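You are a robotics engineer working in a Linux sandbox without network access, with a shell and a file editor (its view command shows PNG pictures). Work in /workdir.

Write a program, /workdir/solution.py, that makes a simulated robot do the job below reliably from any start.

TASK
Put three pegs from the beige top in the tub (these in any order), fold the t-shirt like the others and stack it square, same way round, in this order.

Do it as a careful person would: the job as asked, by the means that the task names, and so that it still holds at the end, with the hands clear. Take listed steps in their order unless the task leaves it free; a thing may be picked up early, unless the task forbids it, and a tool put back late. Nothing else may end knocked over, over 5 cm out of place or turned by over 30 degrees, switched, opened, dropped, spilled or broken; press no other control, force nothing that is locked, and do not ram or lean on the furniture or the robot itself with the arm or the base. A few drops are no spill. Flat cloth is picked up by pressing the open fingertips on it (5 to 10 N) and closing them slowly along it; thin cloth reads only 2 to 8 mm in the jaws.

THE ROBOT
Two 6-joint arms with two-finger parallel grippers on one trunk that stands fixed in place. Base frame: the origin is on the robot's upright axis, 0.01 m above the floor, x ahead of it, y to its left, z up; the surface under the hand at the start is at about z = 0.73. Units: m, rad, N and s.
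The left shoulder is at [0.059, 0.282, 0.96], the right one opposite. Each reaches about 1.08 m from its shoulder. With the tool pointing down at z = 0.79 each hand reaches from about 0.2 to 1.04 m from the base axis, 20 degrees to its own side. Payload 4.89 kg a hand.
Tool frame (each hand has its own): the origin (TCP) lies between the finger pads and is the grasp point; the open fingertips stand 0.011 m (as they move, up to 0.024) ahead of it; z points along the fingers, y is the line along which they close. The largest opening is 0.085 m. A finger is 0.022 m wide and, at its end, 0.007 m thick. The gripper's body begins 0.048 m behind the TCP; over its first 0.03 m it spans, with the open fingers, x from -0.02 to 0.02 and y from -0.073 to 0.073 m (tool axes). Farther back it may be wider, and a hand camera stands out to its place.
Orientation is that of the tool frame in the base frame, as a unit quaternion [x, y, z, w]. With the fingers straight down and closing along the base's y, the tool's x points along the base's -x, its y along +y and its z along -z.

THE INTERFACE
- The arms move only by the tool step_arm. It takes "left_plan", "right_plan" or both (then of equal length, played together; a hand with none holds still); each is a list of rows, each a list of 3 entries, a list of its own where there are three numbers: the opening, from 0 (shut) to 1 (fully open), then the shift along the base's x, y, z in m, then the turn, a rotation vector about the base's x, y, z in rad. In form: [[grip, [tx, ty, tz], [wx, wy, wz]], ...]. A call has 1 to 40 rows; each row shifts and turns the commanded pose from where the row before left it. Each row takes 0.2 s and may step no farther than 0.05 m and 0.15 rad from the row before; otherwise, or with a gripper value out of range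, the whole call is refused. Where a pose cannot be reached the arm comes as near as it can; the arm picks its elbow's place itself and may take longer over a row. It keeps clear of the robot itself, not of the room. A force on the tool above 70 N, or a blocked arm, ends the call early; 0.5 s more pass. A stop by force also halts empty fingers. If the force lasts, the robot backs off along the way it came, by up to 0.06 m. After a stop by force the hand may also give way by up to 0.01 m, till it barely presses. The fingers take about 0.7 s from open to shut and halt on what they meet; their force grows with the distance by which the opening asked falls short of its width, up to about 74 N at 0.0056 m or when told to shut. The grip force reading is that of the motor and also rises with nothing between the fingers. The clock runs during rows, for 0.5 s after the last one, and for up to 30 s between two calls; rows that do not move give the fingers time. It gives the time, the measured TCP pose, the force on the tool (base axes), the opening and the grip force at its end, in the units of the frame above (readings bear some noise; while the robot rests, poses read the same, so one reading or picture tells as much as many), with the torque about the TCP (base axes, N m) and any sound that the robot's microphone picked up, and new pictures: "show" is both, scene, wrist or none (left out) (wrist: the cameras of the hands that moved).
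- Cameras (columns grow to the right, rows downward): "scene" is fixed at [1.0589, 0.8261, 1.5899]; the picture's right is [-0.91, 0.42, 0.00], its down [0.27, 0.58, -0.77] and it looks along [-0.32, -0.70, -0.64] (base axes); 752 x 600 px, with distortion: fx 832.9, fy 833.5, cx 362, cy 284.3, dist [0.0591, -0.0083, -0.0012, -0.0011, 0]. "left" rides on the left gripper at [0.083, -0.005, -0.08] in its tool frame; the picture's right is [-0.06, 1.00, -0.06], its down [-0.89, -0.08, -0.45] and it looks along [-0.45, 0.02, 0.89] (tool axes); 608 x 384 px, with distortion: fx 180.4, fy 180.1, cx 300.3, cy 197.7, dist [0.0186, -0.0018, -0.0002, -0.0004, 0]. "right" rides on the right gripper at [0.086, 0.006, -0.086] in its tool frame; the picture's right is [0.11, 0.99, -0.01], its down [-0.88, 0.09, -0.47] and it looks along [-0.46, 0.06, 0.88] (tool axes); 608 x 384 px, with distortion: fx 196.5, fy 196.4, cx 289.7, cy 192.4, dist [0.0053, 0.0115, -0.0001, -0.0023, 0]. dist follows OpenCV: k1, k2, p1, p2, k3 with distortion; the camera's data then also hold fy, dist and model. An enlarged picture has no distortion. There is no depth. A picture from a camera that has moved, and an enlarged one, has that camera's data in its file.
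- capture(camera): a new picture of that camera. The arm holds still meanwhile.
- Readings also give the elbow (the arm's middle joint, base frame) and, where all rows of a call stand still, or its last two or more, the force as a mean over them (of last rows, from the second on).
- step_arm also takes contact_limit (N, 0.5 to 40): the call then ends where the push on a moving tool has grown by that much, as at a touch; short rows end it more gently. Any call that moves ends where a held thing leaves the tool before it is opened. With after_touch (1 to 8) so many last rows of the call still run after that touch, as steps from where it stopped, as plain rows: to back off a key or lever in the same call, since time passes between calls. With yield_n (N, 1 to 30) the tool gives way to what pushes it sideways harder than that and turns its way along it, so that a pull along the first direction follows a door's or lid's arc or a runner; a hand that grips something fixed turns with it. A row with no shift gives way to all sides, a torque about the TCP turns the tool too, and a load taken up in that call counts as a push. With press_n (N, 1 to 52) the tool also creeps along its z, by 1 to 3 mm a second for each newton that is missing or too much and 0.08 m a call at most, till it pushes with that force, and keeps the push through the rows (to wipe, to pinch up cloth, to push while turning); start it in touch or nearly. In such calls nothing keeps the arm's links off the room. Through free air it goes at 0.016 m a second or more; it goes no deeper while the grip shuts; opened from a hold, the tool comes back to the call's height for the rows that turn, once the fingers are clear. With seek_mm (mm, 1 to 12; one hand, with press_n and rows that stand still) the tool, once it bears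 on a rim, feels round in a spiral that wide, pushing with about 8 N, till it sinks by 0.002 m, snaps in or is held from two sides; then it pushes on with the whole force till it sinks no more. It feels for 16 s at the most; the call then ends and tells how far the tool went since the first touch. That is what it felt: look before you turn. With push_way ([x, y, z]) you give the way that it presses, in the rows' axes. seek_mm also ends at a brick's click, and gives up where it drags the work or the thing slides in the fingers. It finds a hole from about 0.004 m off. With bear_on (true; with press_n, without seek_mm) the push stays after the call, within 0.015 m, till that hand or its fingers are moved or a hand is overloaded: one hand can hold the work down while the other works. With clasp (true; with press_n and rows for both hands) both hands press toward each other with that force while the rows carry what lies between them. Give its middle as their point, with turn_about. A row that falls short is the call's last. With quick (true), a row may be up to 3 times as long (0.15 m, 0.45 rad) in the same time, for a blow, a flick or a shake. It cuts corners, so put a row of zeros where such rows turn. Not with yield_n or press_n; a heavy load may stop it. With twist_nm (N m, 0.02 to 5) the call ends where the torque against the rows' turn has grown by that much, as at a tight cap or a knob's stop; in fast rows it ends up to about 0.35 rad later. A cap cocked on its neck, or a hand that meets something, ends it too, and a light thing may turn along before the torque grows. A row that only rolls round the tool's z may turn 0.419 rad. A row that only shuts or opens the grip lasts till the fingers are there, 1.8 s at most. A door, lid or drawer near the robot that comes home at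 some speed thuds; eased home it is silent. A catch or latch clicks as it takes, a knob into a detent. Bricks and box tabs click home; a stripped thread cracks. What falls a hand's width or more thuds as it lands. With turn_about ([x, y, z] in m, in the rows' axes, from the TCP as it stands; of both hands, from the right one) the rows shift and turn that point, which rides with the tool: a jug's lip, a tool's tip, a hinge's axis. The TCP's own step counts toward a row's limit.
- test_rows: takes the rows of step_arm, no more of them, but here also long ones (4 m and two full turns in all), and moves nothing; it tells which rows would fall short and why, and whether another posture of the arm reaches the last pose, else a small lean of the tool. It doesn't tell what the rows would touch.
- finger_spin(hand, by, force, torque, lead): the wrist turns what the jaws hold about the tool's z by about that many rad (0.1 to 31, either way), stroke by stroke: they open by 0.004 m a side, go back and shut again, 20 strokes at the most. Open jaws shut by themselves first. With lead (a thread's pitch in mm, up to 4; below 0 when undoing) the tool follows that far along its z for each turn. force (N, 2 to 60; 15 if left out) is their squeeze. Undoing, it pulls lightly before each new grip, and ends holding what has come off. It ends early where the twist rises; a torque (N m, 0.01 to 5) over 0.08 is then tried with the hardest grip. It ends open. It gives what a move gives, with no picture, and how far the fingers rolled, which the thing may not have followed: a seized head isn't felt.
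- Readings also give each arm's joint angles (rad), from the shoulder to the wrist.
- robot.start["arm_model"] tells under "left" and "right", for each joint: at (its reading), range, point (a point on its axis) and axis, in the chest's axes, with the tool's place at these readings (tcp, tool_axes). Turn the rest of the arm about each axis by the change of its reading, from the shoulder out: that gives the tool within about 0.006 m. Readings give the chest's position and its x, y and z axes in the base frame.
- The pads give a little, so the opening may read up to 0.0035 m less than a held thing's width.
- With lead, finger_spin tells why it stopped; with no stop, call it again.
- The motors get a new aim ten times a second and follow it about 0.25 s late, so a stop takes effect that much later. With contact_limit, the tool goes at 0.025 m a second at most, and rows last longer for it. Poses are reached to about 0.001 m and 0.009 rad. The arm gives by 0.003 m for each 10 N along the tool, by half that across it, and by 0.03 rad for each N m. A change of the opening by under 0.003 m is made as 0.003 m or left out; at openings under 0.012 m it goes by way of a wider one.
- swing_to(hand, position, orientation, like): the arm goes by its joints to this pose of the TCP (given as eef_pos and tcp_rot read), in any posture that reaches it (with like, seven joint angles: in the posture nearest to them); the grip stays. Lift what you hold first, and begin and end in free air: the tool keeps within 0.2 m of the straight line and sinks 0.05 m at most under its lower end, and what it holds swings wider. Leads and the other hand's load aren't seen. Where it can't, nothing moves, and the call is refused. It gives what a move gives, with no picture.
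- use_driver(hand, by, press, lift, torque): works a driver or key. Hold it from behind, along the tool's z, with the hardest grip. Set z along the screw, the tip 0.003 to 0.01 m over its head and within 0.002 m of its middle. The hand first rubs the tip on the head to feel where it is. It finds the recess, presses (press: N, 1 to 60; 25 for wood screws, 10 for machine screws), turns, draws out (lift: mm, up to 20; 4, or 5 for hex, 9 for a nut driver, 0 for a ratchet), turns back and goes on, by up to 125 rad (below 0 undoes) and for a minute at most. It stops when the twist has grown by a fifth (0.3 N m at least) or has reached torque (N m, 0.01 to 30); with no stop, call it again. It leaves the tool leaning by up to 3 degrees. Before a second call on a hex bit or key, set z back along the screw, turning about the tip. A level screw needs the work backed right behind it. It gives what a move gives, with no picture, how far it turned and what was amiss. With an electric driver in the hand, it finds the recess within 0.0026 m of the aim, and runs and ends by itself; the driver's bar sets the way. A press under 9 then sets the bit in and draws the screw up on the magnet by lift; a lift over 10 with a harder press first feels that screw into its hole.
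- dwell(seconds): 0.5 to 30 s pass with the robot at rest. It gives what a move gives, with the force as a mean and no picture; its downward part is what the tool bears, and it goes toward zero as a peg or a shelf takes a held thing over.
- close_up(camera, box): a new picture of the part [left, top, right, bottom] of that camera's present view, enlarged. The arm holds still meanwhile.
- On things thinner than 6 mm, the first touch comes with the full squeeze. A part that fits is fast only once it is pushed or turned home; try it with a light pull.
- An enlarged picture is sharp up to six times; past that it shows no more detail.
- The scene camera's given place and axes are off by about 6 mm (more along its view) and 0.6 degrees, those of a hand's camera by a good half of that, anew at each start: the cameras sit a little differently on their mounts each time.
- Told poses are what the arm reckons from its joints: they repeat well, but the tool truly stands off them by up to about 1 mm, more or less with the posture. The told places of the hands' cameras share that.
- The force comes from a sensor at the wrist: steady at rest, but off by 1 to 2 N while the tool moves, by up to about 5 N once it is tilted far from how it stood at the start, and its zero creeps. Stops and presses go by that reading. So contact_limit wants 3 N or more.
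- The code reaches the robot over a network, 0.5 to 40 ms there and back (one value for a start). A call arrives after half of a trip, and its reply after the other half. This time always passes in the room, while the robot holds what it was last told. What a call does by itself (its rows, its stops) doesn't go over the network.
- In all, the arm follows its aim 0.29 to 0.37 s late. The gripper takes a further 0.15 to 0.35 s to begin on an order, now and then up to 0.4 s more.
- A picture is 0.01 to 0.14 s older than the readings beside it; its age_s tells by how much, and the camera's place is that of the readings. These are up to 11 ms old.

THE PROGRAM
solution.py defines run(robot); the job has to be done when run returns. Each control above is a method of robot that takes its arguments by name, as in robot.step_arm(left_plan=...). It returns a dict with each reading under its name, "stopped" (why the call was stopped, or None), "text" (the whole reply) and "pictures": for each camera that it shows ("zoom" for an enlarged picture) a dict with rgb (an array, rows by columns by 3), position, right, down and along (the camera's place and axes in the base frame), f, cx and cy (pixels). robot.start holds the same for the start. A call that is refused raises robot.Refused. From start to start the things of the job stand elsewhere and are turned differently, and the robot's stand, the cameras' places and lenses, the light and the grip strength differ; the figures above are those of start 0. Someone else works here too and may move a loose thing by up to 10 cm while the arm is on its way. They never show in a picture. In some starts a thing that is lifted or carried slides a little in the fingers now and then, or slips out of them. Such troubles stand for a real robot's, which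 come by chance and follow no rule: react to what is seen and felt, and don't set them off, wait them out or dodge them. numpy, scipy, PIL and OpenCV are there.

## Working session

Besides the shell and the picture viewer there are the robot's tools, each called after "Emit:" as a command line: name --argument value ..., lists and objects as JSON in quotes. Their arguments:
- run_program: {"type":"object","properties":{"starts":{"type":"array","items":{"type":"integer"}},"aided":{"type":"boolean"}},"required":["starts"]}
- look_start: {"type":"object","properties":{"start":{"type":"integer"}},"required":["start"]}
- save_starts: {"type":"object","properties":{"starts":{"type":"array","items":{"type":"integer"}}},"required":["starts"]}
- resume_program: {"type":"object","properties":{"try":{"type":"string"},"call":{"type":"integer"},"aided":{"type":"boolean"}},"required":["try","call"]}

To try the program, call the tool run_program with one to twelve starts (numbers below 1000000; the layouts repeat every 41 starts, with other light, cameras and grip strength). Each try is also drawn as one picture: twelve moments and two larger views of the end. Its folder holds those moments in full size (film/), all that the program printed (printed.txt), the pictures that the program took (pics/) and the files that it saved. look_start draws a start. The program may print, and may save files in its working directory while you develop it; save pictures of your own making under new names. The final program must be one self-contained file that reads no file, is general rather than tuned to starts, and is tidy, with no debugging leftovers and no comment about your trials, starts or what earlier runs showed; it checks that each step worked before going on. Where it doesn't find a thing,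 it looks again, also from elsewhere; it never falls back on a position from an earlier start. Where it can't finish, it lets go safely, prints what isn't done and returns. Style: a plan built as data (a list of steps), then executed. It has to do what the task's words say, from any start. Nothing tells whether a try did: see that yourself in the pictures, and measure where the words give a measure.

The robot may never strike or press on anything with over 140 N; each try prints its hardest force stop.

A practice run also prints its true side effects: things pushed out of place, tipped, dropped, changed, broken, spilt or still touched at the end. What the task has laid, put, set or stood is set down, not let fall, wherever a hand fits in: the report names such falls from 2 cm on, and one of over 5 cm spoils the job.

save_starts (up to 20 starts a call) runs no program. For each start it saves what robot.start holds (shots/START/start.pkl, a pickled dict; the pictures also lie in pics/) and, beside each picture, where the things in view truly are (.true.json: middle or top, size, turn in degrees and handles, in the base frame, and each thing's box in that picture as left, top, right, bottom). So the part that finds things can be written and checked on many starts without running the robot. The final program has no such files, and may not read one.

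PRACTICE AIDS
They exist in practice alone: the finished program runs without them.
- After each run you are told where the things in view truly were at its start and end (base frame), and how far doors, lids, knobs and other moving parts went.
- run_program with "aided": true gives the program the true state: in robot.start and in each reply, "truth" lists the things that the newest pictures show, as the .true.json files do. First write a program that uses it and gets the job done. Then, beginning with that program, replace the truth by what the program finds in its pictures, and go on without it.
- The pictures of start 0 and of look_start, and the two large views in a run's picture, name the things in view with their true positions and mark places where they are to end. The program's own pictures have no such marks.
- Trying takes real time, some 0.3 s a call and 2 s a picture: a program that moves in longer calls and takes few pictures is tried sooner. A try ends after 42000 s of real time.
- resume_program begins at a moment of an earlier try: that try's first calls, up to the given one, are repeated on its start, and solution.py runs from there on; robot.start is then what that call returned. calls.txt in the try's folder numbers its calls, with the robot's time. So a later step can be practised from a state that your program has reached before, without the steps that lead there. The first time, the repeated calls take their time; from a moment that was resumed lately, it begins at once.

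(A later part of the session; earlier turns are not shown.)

Emit:
run_program --starts '[19,43,84,7,12,13,4,1]' --aided true

```text
start 19: the program ran to its end; ended at 297 s after 145 calls; force stops 0; side effects: none; picture: runs/009_start19/film.png
truly, at the start (base frame, m): peg middle [0.704, 0.102, 0.739], turned -94.0 degrees; shirt tub top [0.892, 0.085, 0.737], turned -111.0 degrees; peg middle [0.755, 0.018, 0.739], turned -101.0 degrees; peg middle [0.783, 0.165, 0.739], turned -97.0 degrees; striped t-shirt middle [0.838, -0.217, 0.736], its own corners (two of the hem, then the upper outer ends) [[0.658, -0.079, 0.736], [0.653, -0.348, 0.738], [0.922, -0.427, 0.737], [0.929, -0.009, 0.737]], the middle of its top edge [0.998, -0.219, 0.735], 100% lying open; tub middle [0.892, 0.085, 0.748], turned -111.0 degrees
truly, at the end (base frame, m): peg middle [0.895, 0.085, 0.742], turned -111.0 degrees; shirt tub top [0.892, 0.086, 0.737], turned -111.0 degrees; peg middle [0.912, 0.08, 0.742], turned -112.0 degrees; peg middle [0.873, 0.093, 0.742], turned -111.0 degrees; striped t-shirt middle [0.792, -0.58, 0.788], its own corners (two of the hem, then the upper outer ends) [[0.846, -0.563, 0.783], [0.838, -0.592, 0.783], [0.833, -0.546, 0.785], [0.814, -0.629, 0.789]], the middle of its top edge [0.888, -0.573, 0.775], 29% lying open
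Stopped: an arm met something in its way. Not done: stack the shirt on the pile.

start 43: the program ran to its end; ended at 317 s after 159 calls; force stops 0; side effects: none; picture: runs/009_start43/film.png
truly, at the start (base frame, m): peg middle [0.736, 0.295, 0.745], turned -74.0 degrees; shirt tub top [0.849, 0.237, 0.744], turned -73.0 degrees; peg middle [0.755, 0.113, 0.745], turned -112.0 degrees; peg middle [0.692, 0.267, 0.745], turned -59.0 degrees; striped t-shirt middle [0.856, -0.065, 0.742], its own corners (two of the hem, then the upper outer ends) [[0.652, 0.033, 0.742], [0.703, -0.231, 0.745], [0.982, -0.253, 0.743], [0.902, 0.157, 0.743]], the middle of its top edge [1.014, -0.034, 0.742], 100% lying open; tub middle [0.849, 0.237, 0.756], turned -73.0 degrees
truly, at the end (base frame, m): peg middle [0.871, 0.244, 0.749], turned -74.0 degrees; shirt tub top [0.849, 0.237, 0.744], turned -73.0 degrees; peg middle [0.852, 0.24, 0.749], turned -73.0 degrees; peg middle [0.829, 0.231, 0.749], turned -74.0 degrees; striped t-shirt middle [0.791, -0.351, 0.792], its own corners (two of the hem, then the upper outer ends) [[0.845, -0.324, 0.792], [0.847, -0.368, 0.792], [0.842, -0.344, 0.787], [0.816, -0.405, 0.797]], the middle of its top edge [0.888, -0.359, 0.781], 28% lying open; folded blue t-shirt middle [0.805, -0.353, 0.768]

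start 84: the program ran to its end; ended at 341 s after 182 calls; force stops 0; side effects: none; picture: runs/009_start84/film.png
truly, at the start (base frame, m): peg middle [0.736, 0.294, 0.745], turned -74.0 degrees; shirt tub top [0.849, 0.237, 0.744], turned -73.0 degrees; peg middle [0.755, 0.113, 0.745], turned -112.0 degrees; peg middle [0.692, 0.266, 0.745], turned -59.0 degrees; striped t-shirt middle [0.856, -0.065, 0.742], its own corners (two of the hem, then the upper outer ends) [[0.652, 0.033, 0.742], [0.703, -0.231, 0.745], [0.982, -0.253, 0.743], [0.902, 0.157, 0.743]], the middle of its top edge [1.014, -0.034, 0.742], 100% lying open; folded blue t-shirt middle [0.807, -0.353, 0.769]; folded green t-shirt middle [0.813, -0.359, 0.75]
truly, at the end (base frame, m): peg middle [0.851, 0.238, 0.749], turned -73.0 degrees; shirt tub top [0.849, 0.237, 0.744], turned -73.0 degrees; peg middle [0.87, 0.241, 0.749], turned -73.0 degrees; peg middle [0.83, 0.23, 0.749], turned -73.0 degrees; striped t-shirt middle [0.935, -0.023, 0.747], its own corners (two of the hem, then the upper outer ends) [[1.092, 0.018, 0.755], [1.086, -0.134, 0.754], [0.798, -0.174, 0.744], [0.868, -0.043, 0.754]], the middle of its top edge [0.806, 0.045, 0.742], 69% lying open; folded blue t-shirt middle [0.807, -0.353, 0.769]
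Stopped: the sides do not stay folded. Not done: fold its sides in; fold the collar over to the hem; stack the shirt on the pile.

start 7: the program ran to its end; ended at 322 s after 159 calls; force stops 0; side effects: none; picture: runs/009_start7/film.png
truly, at the start (base frame, m): peg middle [0.665, -0.095, 0.738], turned -92.0 degrees; shirt tub top [0.874, -0.064, 0.738], turned -97.0 degrees; peg middle [0.731, -0.144, 0.738], turned -146.0 degrees; peg middle [0.774, -0.004, 0.738], turned -115.0 degrees; striped t-shirt middle [0.79, -0.341, 0.736], its own corners (two of the hem, then the upper outer ends) [[0.632, -0.178, 0.736], [0.588, -0.444, 0.738], [0.842, -0.562, 0.737], [0.911, -0.149, 0.737]], the middle of its top edge [0.949, -0.368, 0.735], 100% lying open; folded blue t-shirt middle [0.71, -0.661, 0.763]; folded green t-shirt middle [0.715, -0.668, 0.743]
truly, at the end (base frame, m): peg middle [0.878, -0.061, 0.742], turned -96.0 degrees; shirt tub top [0.874, -0.064, 0.738], turned -97.0 degrees; peg middle [0.897, -0.064, 0.742], turned -96.0 degrees; peg middle [0.855, -0.059, 0.742], turned -96.0 degrees; striped t-shirt middle [0.622, -0.29, 0.745], its own corners (two of the hem, then the upper outer ends) [[0.645, -0.285, 0.744], [0.63, -0.298, 0.744], [0.65, -0.333, 0.74], [0.669, -0.281, 0.735]], the middle of its top edge [0.716, -0.314, 0.735], 29% lying open
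Stopped: the folded shirt was not caught. Not done: stack the shirt on the pile.

start 12: the program ran to its end; ended at 390 s after 182 calls; force stops 0; side effects: none; picture: runs/009_start12/film.png
truly, at the start (base frame, m): peg middle [0.766, 0.044, 0.743], turned -117.0 degrees; shirt tub top [0.885, 0.097, 0.742], turned -99.0 degrees; peg middle [0.7, 0.09, 0.743], turned -59.0 degrees; peg middle [0.784, 0.133, 0.743], turned -73.0 degrees; striped t-shirt middle [0.836, -0.2, 0.74], its own corners (two of the hem, then the upper outer ends) [[0.653, -0.065, 0.74], [0.654, -0.335, 0.743], [0.924, -0.409, 0.741], [0.923, 0.009, 0.741]], the middle of its top edge [0.997, -0.2, 0.74], 100% lying open; folded blue t-shirt middle [0.813, -0.547, 0.767]; folded green t-shirt middle [0.819, -0.552, 0.747]; tub middle [0.885, 0.097, 0.753], turned -99.0 degrees
truly, at the end (base frame, m): peg middle [0.911, 0.095, 0.747], turned -99.0 degrees; shirt tub top [0.885, 0.097, 0.742], turned -99.0 degrees; peg middle [0.891, 0.097, 0.747], turned -99.0 degrees; peg middle [0.866, 0.103, 0.747], turned -99.0 degrees; striped t-shirt middle [0.866, -0.172, 0.748], its own corners (two of the hem, then the upper outer ends) [[1.014, -0.189, 0.743], [1.021, -0.199, 0.749], [0.787, -0.193, 0.746], [0.773, -0.148, 0.753]], the middle of its top edge [0.713, -0.165, 0.74], 51% lying open
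Stopped: the sides do not stay folded. Not done: fold its sides in; fold the collar over to the hem; stack the shirt on the pile.

start 13: the program ran to its end; ended at 336 s after 167 calls; force stops 0; side effects: none; picture: runs/009_start13/film.png
truly, at the start (base frame, m): peg middle [0.743, 0.136, 0.742], turned -85.0 degrees; shirt tub top [0.875, 0.042, 0.741], turned -90.0 degrees; peg middle [0.761, -0.017, 0.742], turned -129.0 degrees; peg middle [0.786, 0.084, 0.742], turned -75.0 degrees; striped t-shirt middle [0.818, -0.247, 0.741], its own corners (two of the hem, then the upper outer ends) [[0.645, -0.099, 0.739], [0.632, -0.368, 0.741], [0.899, -0.454, 0.74], [0.893, -0.163, 0.758]], the middle of its top edge [0.978, -0.248, 0.739], 98% lying open; folded blue t-shirt middle [0.707, -0.494, 0.767]
truly, at the end (base frame, m): peg middle [0.873, 0.042, 0.746], turned -90.0 degrees; shirt tub top [0.875, 0.042, 0.741], turned -90.0 degrees; peg middle [0.854, 0.044, 0.746], turned -90.0 degrees; peg middle [0.895, 0.04, 0.746], turned -90.0 degrees; striped t-shirt middle [0.704, -0.492, 0.794], its own corners (two of the hem, then the upper outer ends) [[0.752, -0.495, 0.788], [0.736, -0.51, 0.793], [0.74, -0.542, 0.788], [0.744, -0.452, 0.789]], the middle of its top edge [0.796, -0.507, 0.778], 27% lying open; folded blue t-shirt middle [0.707, -0.494, 0.766]

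start 4: the program ran to its end; ended at 337 s after 164 calls; force stops 0; side effects: none; picture: runs/009_start4/film.png
truly, at the start (base frame, m): peg middle [0.778, -0.106, 0.741], turned -124.0 degrees; shirt tub top [0.91, -0.012, 0.74], turned -104.0 degrees; peg middle [0.726, -0.025, 0.741], turned -90.0 degrees; peg middle [0.803, 0.015, 0.741], turned -74.0 degrees; striped t-shirt middle [0.829, -0.284, 0.741], its own corners (two of the hem, then the upper outer ends) [[0.661, -0.148, 0.738], [0.645, -0.417, 0.741], [0.941, -0.431, 0.737], [0.937, -0.096, 0.739]], the middle of its top edge [0.927, -0.251, 0.747], 90% lying open; folded blue t-shirt middle [0.683, -0.616, 0.765]; folded green t-shirt middle [0.691, -0.618, 0.745]
truly, at the end (base frame, m): peg middle [0.912, -0.009, 0.745], turned -108.0 degrees; shirt tub top [0.91, -0.012, 0.74], turned -104.0 degrees; peg middle [0.893, -0.004, 0.745], turned -104.0 degrees; peg middle [0.934, -0.011, 0.745], turned -103.0 degrees; striped t-shirt middle [0.685, -0.609, 0.792], its own corners (two of the hem, then the upper outer ends) [[0.708, -0.57, 0.782], [0.688, -0.61, 0.794], [0.742, -0.598, 0.778], [0.724, -0.588, 0.776]], the middle of its top edge [0.763, -0.564, 0.773], 30% lying open; folded blue t-shirt middle [0.683, -0.616, 0.764]; folded green t-shirt middle [0.691, -0.618, 0.745]
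Stopped: an arm met something in its way. Not done: stack the shirt on the pile.

start 1: the program ran to its end; ended at 327 s after 171 calls; force stops 0; side effects: none; picture: runs/009_start1/film.png
truly, at the start (base frame, m): peg middle [0.682, 0.183, 0.748], turned -42.0 degrees; shirt tub top [0.828, 0.361, 0.747], turned -75.0 degrees; peg middle [0.771, 0.233, 0.748], turned -76.0 degrees; peg middle [0.699, 0.381, 0.748], turned -93.0 degrees; striped t-shirt middle [0.891, 0.082, 0.747], its own corners (two of the hem, then the upper outer ends) [[0.677, 0.133, 0.745], [0.783, -0.115, 0.747], [1.058, -0.053, 0.745], [0.909, 0.291, 0.745]], the middle of its top edge [1.016, 0.164, 0.745], 97% lying open; tub middle [0.828, 0.361, 0.758], turned -75.0 degrees; folded blue t-shirt middle [0.857, -0.198, 0.772]; folded green t-shirt middle [0.864, -0.202, 0.753]
truly, at the end (base frame, m): peg middle [0.852, 0.368, 0.752], turned -75.0 degrees; shirt tub top [0.828, 0.361, 0.747], turned -75.0 degrees; peg middle [0.833, 0.364, 0.752], turned -74.0 degrees; peg middle [0.808, 0.356, 0.752], turned -75.0 degrees; striped t-shirt middle [0.903, 0.106, 0.75], its own corners (two of the hem, then the upper outer ends) [[1.083, 0.117, 0.756], [1.063, 0.001, 0.758], [0.786, -0.057, 0.748], [0.842, 0.078, 0.759]], the middle of its top edge [0.753, 0.161, 0.745], 71% lying open
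Stopped: the sides do not stay folded. Not done: fold its sides in; fold the collar over to the hem; stack the shirt on the pile.
```

```bash
cd /workdir && ls && wc -l src/*.py && cat src/d_job.py
```

```text
__pycache__
build.py
dev
lg.sh
mk.sh
mont.py
old
pics
runs
sheet.py
shots
solution.py
src
start0
tr.py
ts.py
tt.py
  141 src/a_geom.py
  338 src/b_see.py
  148 src/c_arms.py
  481 src/d_job.py
 1108 total


# ---------------------------------------------------------------- the job

PEGS = 3
TUB_HEIGHT = 0.03
PILE_HEIGHT = 0.036
HEM_GRIP = HALF_BODY - 0.02     # each hand holds the hem this far from its middle
SLIDE_OFF = 0.035               # opened fingers slide this far to leave an edge
K = dict(hem_in=0.018, hem_gap=0.028, drag_h=0.2, drag_v=0.08, half_w=0.073, cuff_u=0.135, side_du=0.0, side_h=0.07, side_v=0.14,
         tilt=0.05, bite=0.026, land=-0.022, half_h=0.15, force_slide=0.0)


class Job:
    def __init__(self, robot):
        self.arms = Arms(robot)
        self.z = 0.74           # the table's height, until it has been felt
        self.table = None       # origin on the near edge, u across the table
        self.shirt_at = None
        self.tub = None
        self.pile = None
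        self.lie = None         # the turned shirt: origin at its near end, u along it

    # ------------------------------------------------------------ looking

    def travel(self, hand, pose, gap=None):
        return self.arms.travel(hand, pose, self.z + 0.09, gap)

    def view(self, hand, points, height, zoom=True):
        z, centre = self.z + height, (points.min(0) + points.max(0)) / 2
        picture = self.arms.picture(hand, points if zoom else None, z)
        half = np.ptp(points, axis=0).max() / 2 + 0.1
        return TopView(picture, self.arms.mounts[hand], centre, z, half, table=self.table)

    def look(self, points, height=0.003, zoom=True, **wishes):
        """A top view of the region round the points, taken from above them."""
        hand, pose = self.arms.viewpoint(points, self.z + height, **wishes)
        self.travel(hand, pose)
        return self.view(hand, points, height, zoom)

    def find(self, thing, points, height=0.003, **wishes):
        """Looks till a thing shows whole: first where it is expected, then round about."""
        middle = points.mean(0)
        elsewhere = [Frame(middle, 0).box(-0.2, 0.2, y - 0.25, y + 0.25) for y in (0, 0.2, -0.2)]
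        for attempt in range(6):
            view = self.look(points, height, zoom=attempt == 0, **wishes)
            blob = getattr(view, thing)()
            if view.whole(blob):
                return view, blob
            wishes = {"hands": wishes.get("hands", HANDS)}
            if blob is not None:
                box = bounding_box(view.xy[blob], 0.0)
                u, v = box.length / 2 + 0.05, box.width / 2 + 0.05
                points = box.frame.box(-u, u, -v, v)
            elif elsewhere:
                points = elsewhere.pop(0)
        raise Trouble(f"the {thing} cannot be seen")

    def find_tub(self, near, **wishes):
        view, blob = self.find("tub", Frame(near, self.table.yaw).box(-0.1, 0.1, -0.1, 0.1), TUB_HEIGHT, **wishes)
        self.tub = fit_box(view.outline(blob), self.tub.frame.yaw if self.tub else self.table.yaw)
        return view

    def find_pile(self, near):
        region = Frame(near, self.table.yaw).box(-0.14, 0.14, -0.14, 0.14)
        self.pile = fit_pile(*self.find("pile", region, PILE_HEIGHT - 0.006, hands=("right",)))

    def survey(self):
        """Finds the table's edge and height, trues the cameras and finds tub and pile."""
        ahead = Frame((0.83, self.arms.pose("right")[1] + 0.08), 0)
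        view, blob = self.find("shirt", ahead.box(-0.26, 0.24, -0.3, 0.3))
        self.shirt_at = view.xy[blob].mean(0)
        hem = np.array([view.xy[blob][:, 0].min(), self.shirt_at[1]])
        for rise in (0.3, 0.38, 0.45):
            view = self.look(Frame(hem, 0).box(-0.14, 0.08, -0.25, 0.25), 0, zoom=False,
                             above=hem + [0.04, 0], lowest=rise)
            edge = find_table_edge(view, hem + [0.06, 0])
            if edge:
                break
        else:
            raise Trouble("the table's edge cannot be seen")
        self.table = edge
        self.feel_table()
        for hand in HANDS:
            self.true_camera(hand)
        view = self.look(self.table.box(-0.06, 0.06, -0.25, 0.25), 0, zoom=False, above=self.table.at(0.04, 0))
        self.table = find_table_edge(view, self.table.at(0.1, 0)) or self.table
        self.find_pile(self.shirt_at - 0.32 * self.table.v)
        self.find_tub(self.shirt_at + 0.29 * self.table.v)

    def feel_table(self):
        view = self.look(self.table.box(0, 0.2, 0, 0.36), zoom=False)
        bare = view.on_table & (np.abs(view.warm) < 0.12) & (np.abs(view.cool) < 0.12) & (view.light > -0.6)
        room = ndimage.distance_transform_edt(view.morph(bare, cv2.MORPH_CLOSE, 0.003)) * view.cell
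        detour = np.linalg.norm(view.xy - self.table.at(0.05, 0.2), axis=-1)
        spot = view.xy[np.unravel_index(np.argmax(np.minimum(room, 0.045) - 0.1 * detour), room.shape)]
        hand, pose = self.handiest(lambda hand: make_pose(spot, self.z + 0.035, 0))
        self.travel(hand, pose, gap=0.0)
        if not self.arms.move(hand, shifted(pose, z=-0.07), speed=0.02, contact_limit=4):
            raise Trouble("the table was not felt")
        self.z = self.arms.pose(hand)[2] - 0.001

    def true_camera(self, hand):
        centre = self.table.at(0.1, 0.08 if hand == "left" else -0.02)
        region = Frame(centre, self.table.yaw).box(-0.07, 0.07, -0.11, 0.11)
        pictures = []
        for yaw, lowest in ((-1.6, 0.24), (-0.5, 0.38), (0.5, 0.2), (1.6, 0.3)):
            self.travel(*self.arms.viewpoint(region, self.z, (hand,), yaws=[yaw * SIDE[hand]], lowest=lowest))
            pictures.append(self.arms.raw_picture(hand))
        self.arms.mounts[hand].calibrate(pictures, centre, self.z + 0.005, self.table)

    @staticmethod
    def handiest(pose_for):
        """The hand that has to stretch least for its pose, and that pose."""
        return min(((hand, pose_for(hand)) for hand in HANDS), key=lambda pair: pose_stretch(*pair))

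    # ------------------------------------------------------------ pegs

    def stow_pegs(self):
        laid = 0
        for _ in range(10):
            inside = find_springs(self.find_tub(self.tub.frame.origin), self.tub)
            note("springs", len(inside), "laid", laid)
            if min(laid, len(inside)) >= PEGS:
                return
            peg = self.loose_peg()
            if peg is None:
                break
            hand = min(HANDS, key=lambda hand: max(length(place - shoulder(hand)[:2])
                                                   for place in (peg.origin, self.tub.frame.origin)))
            taken = self.tub.frame.local(inside)[:, 0]
            slot = max((0.021, 0.0, -0.021), key=lambda u: np.abs(taken - u).min(initial=0.014))
            if self.take_peg(hand, peg) and self.lay_peg(hand, slot):
                laid += 1
        if peg or max(laid, len(inside)) < PEGS:
            raise Trouble("not all three pegs are in the tub")

    def loose_peg(self):
        """Looks the table over, beginning at the tub, till a peg shows."""
        start = self.table.moved(0, self.table.local(self.tub.frame.origin)[1])
        for u, v in ((0.1, -0.08), (0.1, 0.08), (0.28, -0.14), (0.3, 0.08), (0.1, -0.28), (0.3, -0.32)):
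            view = self.look(start.moved(u, v).box(-0.11, 0.11, -0.13, 0.13), 0.008)
            pegs = [peg for peg in find_pegs(view, self.tub) if start.local(peg.origin)[1] < 0.22]
            if pegs:
                return max(pegs, key=lambda peg: length(peg.origin - self.tub.frame.origin))
        return None

    def peg_pose(self, hand, xy, height, yaw):
        yaw = nearest_turn(yaw, -SIDE[hand] * 0.9)
        pose = leaned(hand, make_pose(xy, self.z + 0.06, yaw), heading(yaw), most=0.3)
        pose[2] = self.z + height + FINGER / 2 * np.sin(length(pose[4:]))
        return leaned(hand, pose)

    def take_peg(self, hand, peg):
        for _ in range(3):
            over = leaned(hand, shifted(self.peg_pose(hand, peg.origin, 0, peg.yaw), z=0.09))
            self.travel(hand, over, gap=0.026)
            view = self.view(hand, peg.box(-0.06, 0.06, -0.08, 0.08), 0.008)
            seen = min(find_pegs(view, self.tub), key=lambda bar: length(bar.origin - peg.origin), default=None)
            if seen is None:
                return False
            peg, strayed = seen, length(seen.origin - peg.origin)
            if strayed < 0.008:
                break
        grasp = self.peg_pose(hand, peg.origin, 0.003, peg.yaw)
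        self.arms.move(hand, shifted(grasp, z=0.038))
        self.arms.move(hand, grasp, speed=0.025, contact_limit=6)
        if self.arms.pose(hand)[2] < grasp[2] + 0.005:
            self.arms.set_jaws([hand], 0.007)
        self.arms.move(hand, leaned(hand, shifted(grasp, z=0.042)), speed=0.12)
        return self.holds_peg(hand)

    def holds_peg(self, hand):
        return 0.0075 < self.arms.gap(hand) < 0.02 and self.arms.reading[hand + "_grip_force"] > 3

    def lay_peg(self, hand, slot):
        """Carries the peg low over the rim and sets it on the tub's floor."""
        for _ in range(4):
            tub = self.tub
            rest = self.peg_pose(hand, tub.frame.at(slot, 0), 0.008, tub.frame.yaw + np.pi / 2)
            over = leaned(hand, shifted(rest, z=0.037))
            self.arms.move(hand, over)
            if not self.holds_peg(hand):
                return False
            view = self.view(hand, tub.corners(0.04), TUB_HEIGHT, zoom=False)
            yellow = view.morph(view.yellow, cv2.MORPH_OPEN, 0.012)
            within, astray = (view.area(yellow & where) for where in (
                view.inside(tub.corners()), ~view.inside(tub.corners(0.008))))
            note("yellow", within, astray)
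            if within > 0.001 and astray < 0.1 * within:
                self.arms.move(hand, rest, speed=0.025, contact_limit=4)
                if self.arms.pose(hand)[2] < rest[2] + 0.015:
                    self.arms.set_jaws([hand], 0.019)
                    self.arms.move(hand, over, speed=0.12)
                    return True
                self.arms.move(hand, over, speed=0.12)
            self.find_tub(tub.frame.origin, hands=(hand,))
        raise Trouble("a peg could not be set in the tub")

    # ------------------------------------------------------------ handling cloth

    def pinch_pose(self, hand, xy, closing, near_yaw=0.0, dip=0.0):
        """Fingertips on the cloth, the jaws closing along a way; dip lowers the hind finger."""
        yaw = nearest_turn(bearing(closing) + np.pi / 2, near_yaw)
        pose = leaned(hand, make_pose(xy, self.z + 0.004, yaw, dip * closing), heading(yaw), span=STRETCH - 0.015)
        return shifted(pose, z=FINGER / 2 * np.sin(length(pose[4:])))

    def pinch(self, poses, gap, toward=None):
        """Takes up cloth with each hand at its pose; tells whether all hold some."""
        for hand in HANDS:
            if list(poses) != [hand]:
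                self.arms.park(hand, self.z + 0.09)
        if len(poses) == 1:
            self.travel(*[(hand, shifted(pose, z=0.025)) for hand, pose in poses.items()][0], gap=gap)
        else:
            self.arms.follow({hand: [leaned(hand, shifted(pose, z=0.08))] for hand, pose in poses.items()}, gap=gap)
        empty = list(poses)
        for force in (6, 8, 10):
            self.arms.follow({hand: [shifted(poses[hand], z=0.006)] for hand in empty})
            self.arms.press_and_shut(empty, force, toward)
            empty = [hand for hand in empty if not self.holds_cloth(hand)]
            if not empty:
                return True
            gap += 0.006
            self.arms.follow({hand: [shifted(self.arms.pose(hand), z=0.025), shifted(poses[hand], z=0.025)]
                              for hand in empty})
            self.arms.set_jaws(empty, gap)
        self.let_go(list(poses))
        return False

    def holds_cloth(self, *hands):
        return all(0.001 < self.arms.gap(hand) < 0.015 for hand in hands)

    def let_go(self, hands, slide=(0.0, 0.0), gap=0.018):
        """Opens the jaws, slides them off the cloth's edge, which uncurls it, and rises."""
        self.arms.set_jaws(hands, gap)
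        paths = {}
        for hand in hands:
            off = leaned(hand, shifted(self.arms.pose(hand), slide))
            paths[hand] = [off, leaned(hand, shifted(off, z=0.06), most=1.0)]
        self.arms.follow(paths, speed=0.12)

    def slide(self, spot, shift, height):
        """Slides the shirt over the table under the open fingertips."""
        hand, _ = self.handiest(lambda hand: make_pose(spot + shift / 2, self.z, 0))
        lean = max((self.pinch_pose(hand, xy, self.lie.v)[4:] for xy in (spot, spot + shift)), key=length)
        over = make_pose(spot, self.z + height, self.lie.yaw, lean)
        self.travel(hand, over, gap=0.07)
        self.arms.move(hand, shifted(over, z=-height - 0.01), speed=0.025, contact_limit=3)
        end = shifted(self.arms.pose(hand), shift)
        self.arms.move(hand, end, leaned(hand, shifted(end, z=0.06)), speed=0.07)
        self.lie = Frame(self.lie.origin + shift, self.lie.yaw)

    def room(self, frame, side, near, far):
        """How far the table is free of tub and pile to one side of a frame's u axis."""
        u, v = frame.local(np.vstack([self.tub.border(), self.pile.border()])).T
        return np.min(side * v, where=(u > near) & (u < far) & (side * v > 0), initial=0.3)

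    def free_range(self, frame):
        """How far the spread shirt may shift to the right and to the left of a frame."""
        parts = ((0.03, 0.14, CUFF_TOP[1]), (0.14, 0.19, 0.2), (0.19, 0.4, HALF_BODY + 0.02))
        return [side * min(self.room(frame, side, near, far) - half for near, far, half in parts)
                for side in (-1, 1)]

    # ------------------------------------------------------------ turning the shirt over

    def look_at_front(self):
        view, blob = self.find("shirt", Frame(self.shirt_at, self.table.yaw).box(-0.22, 0.2, -0.24, 0.24),
                               above=self.shirt_at - 0.1 * self.table.u)
        self.shirt_at = view.xy[blob].mean(0)
        return view, blob, fit_shirt(view, blob, self.table.yaw + np.pi, lower_only=True)

    def lane(self):
        """Where to lay the turned shirt: between pile and tub, near both arms."""
        lane = self.table.moved(0.025, self.table.local(self.shirt_at)[1])
        right, left = self.free_range(lane)
        note("lane", right, left)
        return lane.moved(0, max(left - 0.035, min(left - 0.01, (left + right) / 2)))

    def take_hem(self):
        for _ in range(3):
            view, blob, front = self.look_at_front()
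            edge = front.local(view.outline(blob))
            poses = {}
            for hand in HANDS:
                v = -SIDE[hand] * HEM_GRIP
                hem = spans(edge[:, ::-1], [v])[0, 1]
                poses[hand] = self.pinch_pose(hand, front.at(hem - K["hem_in"], v), front.u, -SIDE[hand] * np.pi / 2)
            if self.pinch(poses, K["hem_gap"]):
                self.arms.follow({hand: [shifted(poses[hand], z=0.07)] for hand in HANDS}, speed=0.15)
                if self.holds_cloth(*HANDS):
                    return
                self.arms.follow({hand: [shifted(poses[hand], 0.02 * front.u, 0.012)] for hand in HANDS}, speed=0.1)
                self.let_go(HANDS, 0.03 * front.u)
        raise Trouble("the hem was not caught")

    def turn_over(self):
        lane = self.lane()
        self.take_hem()

        def at(hand, u, height):
            return leaned(hand, make_pose(lane.at(u, SIDE[hand] * HEM_GRIP), self.z + height,
                                          lane.yaw - SIDE[hand] * np.pi / 2))

        def through(stations, speed):
            self.arms.follow({hand: [at(hand, *station) for station in stations] for hand in HANDS}, speed=speed)

        end = SHIRT_LENGTH - 0.035
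        while not all(reaches(hand, at(hand, end + SLIDE_OFF, 0.02)) for hand in HANDS):
            end -= 0.005
        h = K["drag_h"]
        through([(0.055, 0.15), (0.025, 0.3), (-0.105, 0.37), (-0.095, h + 0.02)], 0.2)
        through([(0.025, h), (0.155, h * 0.62), (end - 0.03, 0.03), (end, 0.016)], K["drag_v"])
        self.let_go(HANDS, SLIDE_OFF * lane.u)
        self.lie = lane.moved(end + 0.035 - SHIRT_LENGTH)

    def look_at_back(self):
        return self.find("shirt", self.lie.world(OUTLINE * [1.15, 1.1] - [0.03, 0]))

    def settle(self):
        """Sees that the shirt lies spread, face down and clear of edge, tub and pile."""
        for attempt in range(3):
            view, blob = self.look_at_back()
            lie = self.lie = fit_shirt(view, blob, self.lie.yaw, lower_only=True)
            body = view.inside(lie.box(0.05, SHIRT_LENGTH, -HALF_BODY, HALF_BODY))
            margin = self.table.local(lie.at(0, np.array([-0.06, 0.06])))[:, 0].min()
            right, left = self.free_range(lie.moved(max(0.02 - margin, 0)))
            ahead = 0.025 - margin if margin < 0.008 else 0.0
            aside = min(left - 0.01, (left + right) / 2) if min(left, -right) < 0.005 else 0.0
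            aside += K["force_slide"] * (attempt == 0)
            note("settle", view.red[body].mean(), "margin", margin, right, left)
            if view.red[body].mean() < 0.8:
                raise Trouble("the shirt does not lie spread on its face")
            shift = ahead * lie.u + np.clip(aside, -0.04, 0.04) * lie.v
            if length(shift) < 0.012 or attempt == 2:
                return
            self.slide(lie.at(0.175, 0) + 0.07 * shift / length(shift), shift, 0.015)

    # ------------------------------------------------------------ folding

    def outline(self, half_width):
        """The shirt's outline in the frame it lies in."""
        view, blob = self.find("shirt", self.lie.box(-0.03, 0.39, -half_width, half_width), 0.008,
                               above=self.lie.at(0.16, 0), lowest=0.3)
        return self.lie.local(view.outline(blob))

    def fold_sides(self):
        """Turns in whatever lies beyond the fold lines: sleeves first, then hem corners."""
        half = K["half_w"]
        widest = CUFF_TOP[1]
        for _ in range(9):
            edge = self.outline(widest + 0.03)
            widest = np.abs(edge[:, 1]).max()
            note("strip", np.round(1000 * spans(edge, (0.04, 0.11, 0.18, 0.26, 0.33))).astype(int).tolist())
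            for side in (1, -1):
                points = edge * [1, side]
                upper, lower = (part[part[:, 1].argmax()] for part in (
                    points[points[:, 0] < 0.19], points[points[:, 0] > 0.22]))
                if upper[1] > half + 0.03:
                    cuff = spans(points, [K["cuff_u"]])[0, 1]
                    u, v = (K["cuff_u"], cuff) if cuff > half + 0.04 else upper
                    v = min(v, self.room(self.lie, side, u - 0.025, u + 0.025) - 0.033)
                    self.turn_in(side, (u, v), (u + K["side_du"], 2 * half - v + K["bite"] + 0.015), K["side_h"])
                    break
                if lower[1] > half + 0.014:
                    corner_out = lower[0] < 0.33 or lower[1] > 0.12
                    v = HALF_BODY + 0.005 if corner_out else lower[1]
                    self.turn_in(side, (min(lower[0], 0.335), lower[1]), (0.335, 2 * half - v + K["bite"]), 0.04)
                    break
            else:
                strip = fit_folded(self.lie.world(edge), self.lie.yaw)
                self.lie = strip.frame.moved(-strip.length / 2)
                return
        raise Trouble("the sides do not stay folded")

    def turn_in(self, side, edge, goal, rise):
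        """Scoops up the cloth at a point of its edge and lays it over toward the middle."""
        lie, gap = self.lie, K["bite"] + 0.01
        inward = -side * lie.v
        spot, goal = lie.at(edge[0], side * (edge[1] - K["bite"] + gap / 2)), lie.at(goal[0], side * goal[1])
        end = make_pose(goal, self.z + 0.03, lie.yaw, -0.8 * inward)
        hand = min(HANDS, key=lambda hand: max(pose_stretch(hand, make_pose(xy, self.z, 0)) for xy in (spot, goal))
                   + 0.3 * pose_stretch(hand, end))
        if not self.pinch({hand: self.pinch_pose(hand, spot, inward, dip=K["tilt"])}, gap, inward):
            return
        start = self.arms.pose(hand)
        self.arms.move(hand, *[leaned(hand, shifted(start + (end - start) * (1 - np.cos(a)) / 2, z=rise * np.sin(a)))
                               for a in np.linspace(0, np.pi, 9)[1:]], speed=K["side_v"])
        self.let_go([hand], SLIDE_OFF * inward)

    def fold_half(self):
        """Both hands draw the strip nearer by its shoulders and lay them over on the hem."""
        def at(hand, u, height, lean=0.0):
            pose = make_pose(lie.at(u, grips[hand]), self.z + height, lie.yaw - SIDE[hand] * np.pi / 2,
                             lean * lie.u - 0.08 * SIDE[hand] * lie.v)
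            return leaned(hand, leaned(hand, pose, lie.v, most=0.3 + abs(lean)), lie.u)

        for _ in range(3):
            points = self.lie.world(self.outline(0.12))
            strip = fit_folded(points, self.lie.yaw)
            lie = self.lie = strip.frame.moved(-strip.length / 2)
            margin = self.table.local(lie.origin)[0]
            if margin < 0.002:
                self.slide(lie.at(0.24, 0), (0.025 - margin) * lie.u, 0.03)
                continue
            right, left = spans(lie.local(points), [0.045])[0]
            grips = {"left": left - 0.019, "right": right + 0.019}
            if self.pinch({hand: at(hand, 0.026, 0.006, 0.03) for hand in HANDS}, 0.045):
                break
        else:
            raise Trouble("the shoulders were not caught")
        hem, h = 0.26 - margin, K["half_h"]
        note("hem planned", hem - 0.013)
        stations = [(0.02, 0.02), (hem - 0.325, 0.03), (hem - 0.265, 0.11), (hem - 0.2, h), (hem - 0.14, h, -0.1),
                    (hem - 0.075, 0.8 * h, -0.3), (hem + K["land"] - 0.008, 0.07, -0.4), (hem + K["land"], 0.035, -0.4)]
        self.arms.follow({hand: [at(hand, *station) for station in stations] for hand in HANDS}, speed=0.12)
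        self.let_go(HANDS, SLIDE_OFF * lie.u, gap=0.025)
        self.lie = lie.moved(hem - 0.15)
        self.look_at_packet()

    def look_at_packet(self):
        view, blob = self.find("shirt", self.lie.box(-0.03, 0.21, -0.12, 0.12), 0.016, hands=("right",), lowest=0.3)
        packet = fit_folded(view.outline(blob), self.lie.yaw)
        self.lie = packet.frame.moved(-packet.length / 2)
        note("packet", packet[1:], self.table.local(self.lie.origin), self.lie.yaw - self.table.yaw)
        self.packet = packet
        return packet

    # ------------------------------------------------------------ stacking

    def stack(self):
        hand, full = "right", self.packet.length
        self.find_pile(self.pile.frame.origin)
        self.slide(self.lie.at(0.08, 0), -(self.table.local(self.lie.origin)[0] + 0.048) * self.lie.u, 0.045)
        packet = self.look_at_packet()
        pile, lie = self.pile.frame, self.lie
        bite = min(-self.table.local(lie.origin)[0] - 0.003, 0.055)
        grasp = make_pose(lie.at(bite, 0), self.z + 0.014, lie.yaw - np.pi / 2, 1.45 * lie.u)
        self.travel(hand, shifted(grasp, -(bite + 0.02) * lie.u), gap=OPEN)
        self.arms.move(hand, grasp, speed=0.06)
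        self.arms.set_jaws([hand], 0)
        if not self.holds_cloth(hand):
            raise Trouble("the folded shirt was not caught")
        end = full / 2 - (packet.length - bite)

        def at(u, height, lean):
            return make_pose(pile.at(u, 0), self.z + PILE_HEIGHT + height, pile.yaw - np.pi / 2, lean * pile.u)

        self.arms.move(hand, shifted(grasp, 0.02 * lie.u, 0.06), shifted(grasp, 0.05 * lie.u, 0.17),
                       at(0.085, 0.145, 1.35), speed=0.14)
        self.arms.move(hand, at(0.085, 0.095, 1.3), at(0.04, 0.07, 1.25), at(end + 0.025, 0.04, 1.15),
                       at(end, 0.022, 1.13), speed=0.08)
        self.arms.move(hand, at(end, 0.03, 1.13), speed=0.008, gap=0.05)
        self.arms.move(hand, at(end - bite - 0.02, 0.033, 1.13), at(end - bite - 0.03, 0.1, 1.13), speed=0.08)
        self.arms.move(hand, at(end - bite - 0.03, 0.15, 0.6))
        view, blob = self.find("shirt", self.pile.corners(0.04), PILE_HEIGHT + 0.018, hands=(hand,), lowest=0.3)
        top = fit_folded(view.outline(blob), pile.yaw)
        note("result", top[1:], pile.local(top.frame.origin), top.frame.yaw - pile.yaw, "pile", self.pile[1:])


PLAN = [
    ("look the table over", Job.survey),
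    ("put the three pegs in the tub", Job.stow_pegs),
    ("turn the shirt face down", Job.turn_over),
    ("lay it clear for folding", Job.settle),
    ("fold its sides in", Job.fold_sides),
    ("fold the collar over to the hem", Job.fold_half),
    ("stack the shirt on the pile", Job.stack),
]


def run(robot):
    job = Job(robot)
    for index, (_, step) in enumerate(PLAN):
        try:
            step(job)
        except (Trouble, robot.Refused) as trouble:
            print(f"Stopped: {trouble}. Not done: {'; '.join(name for name, _ in PLAN[index:])}.")
            break
    for hand in HANDS:
        job.arms.park(hand, job.z + 0.15)
```

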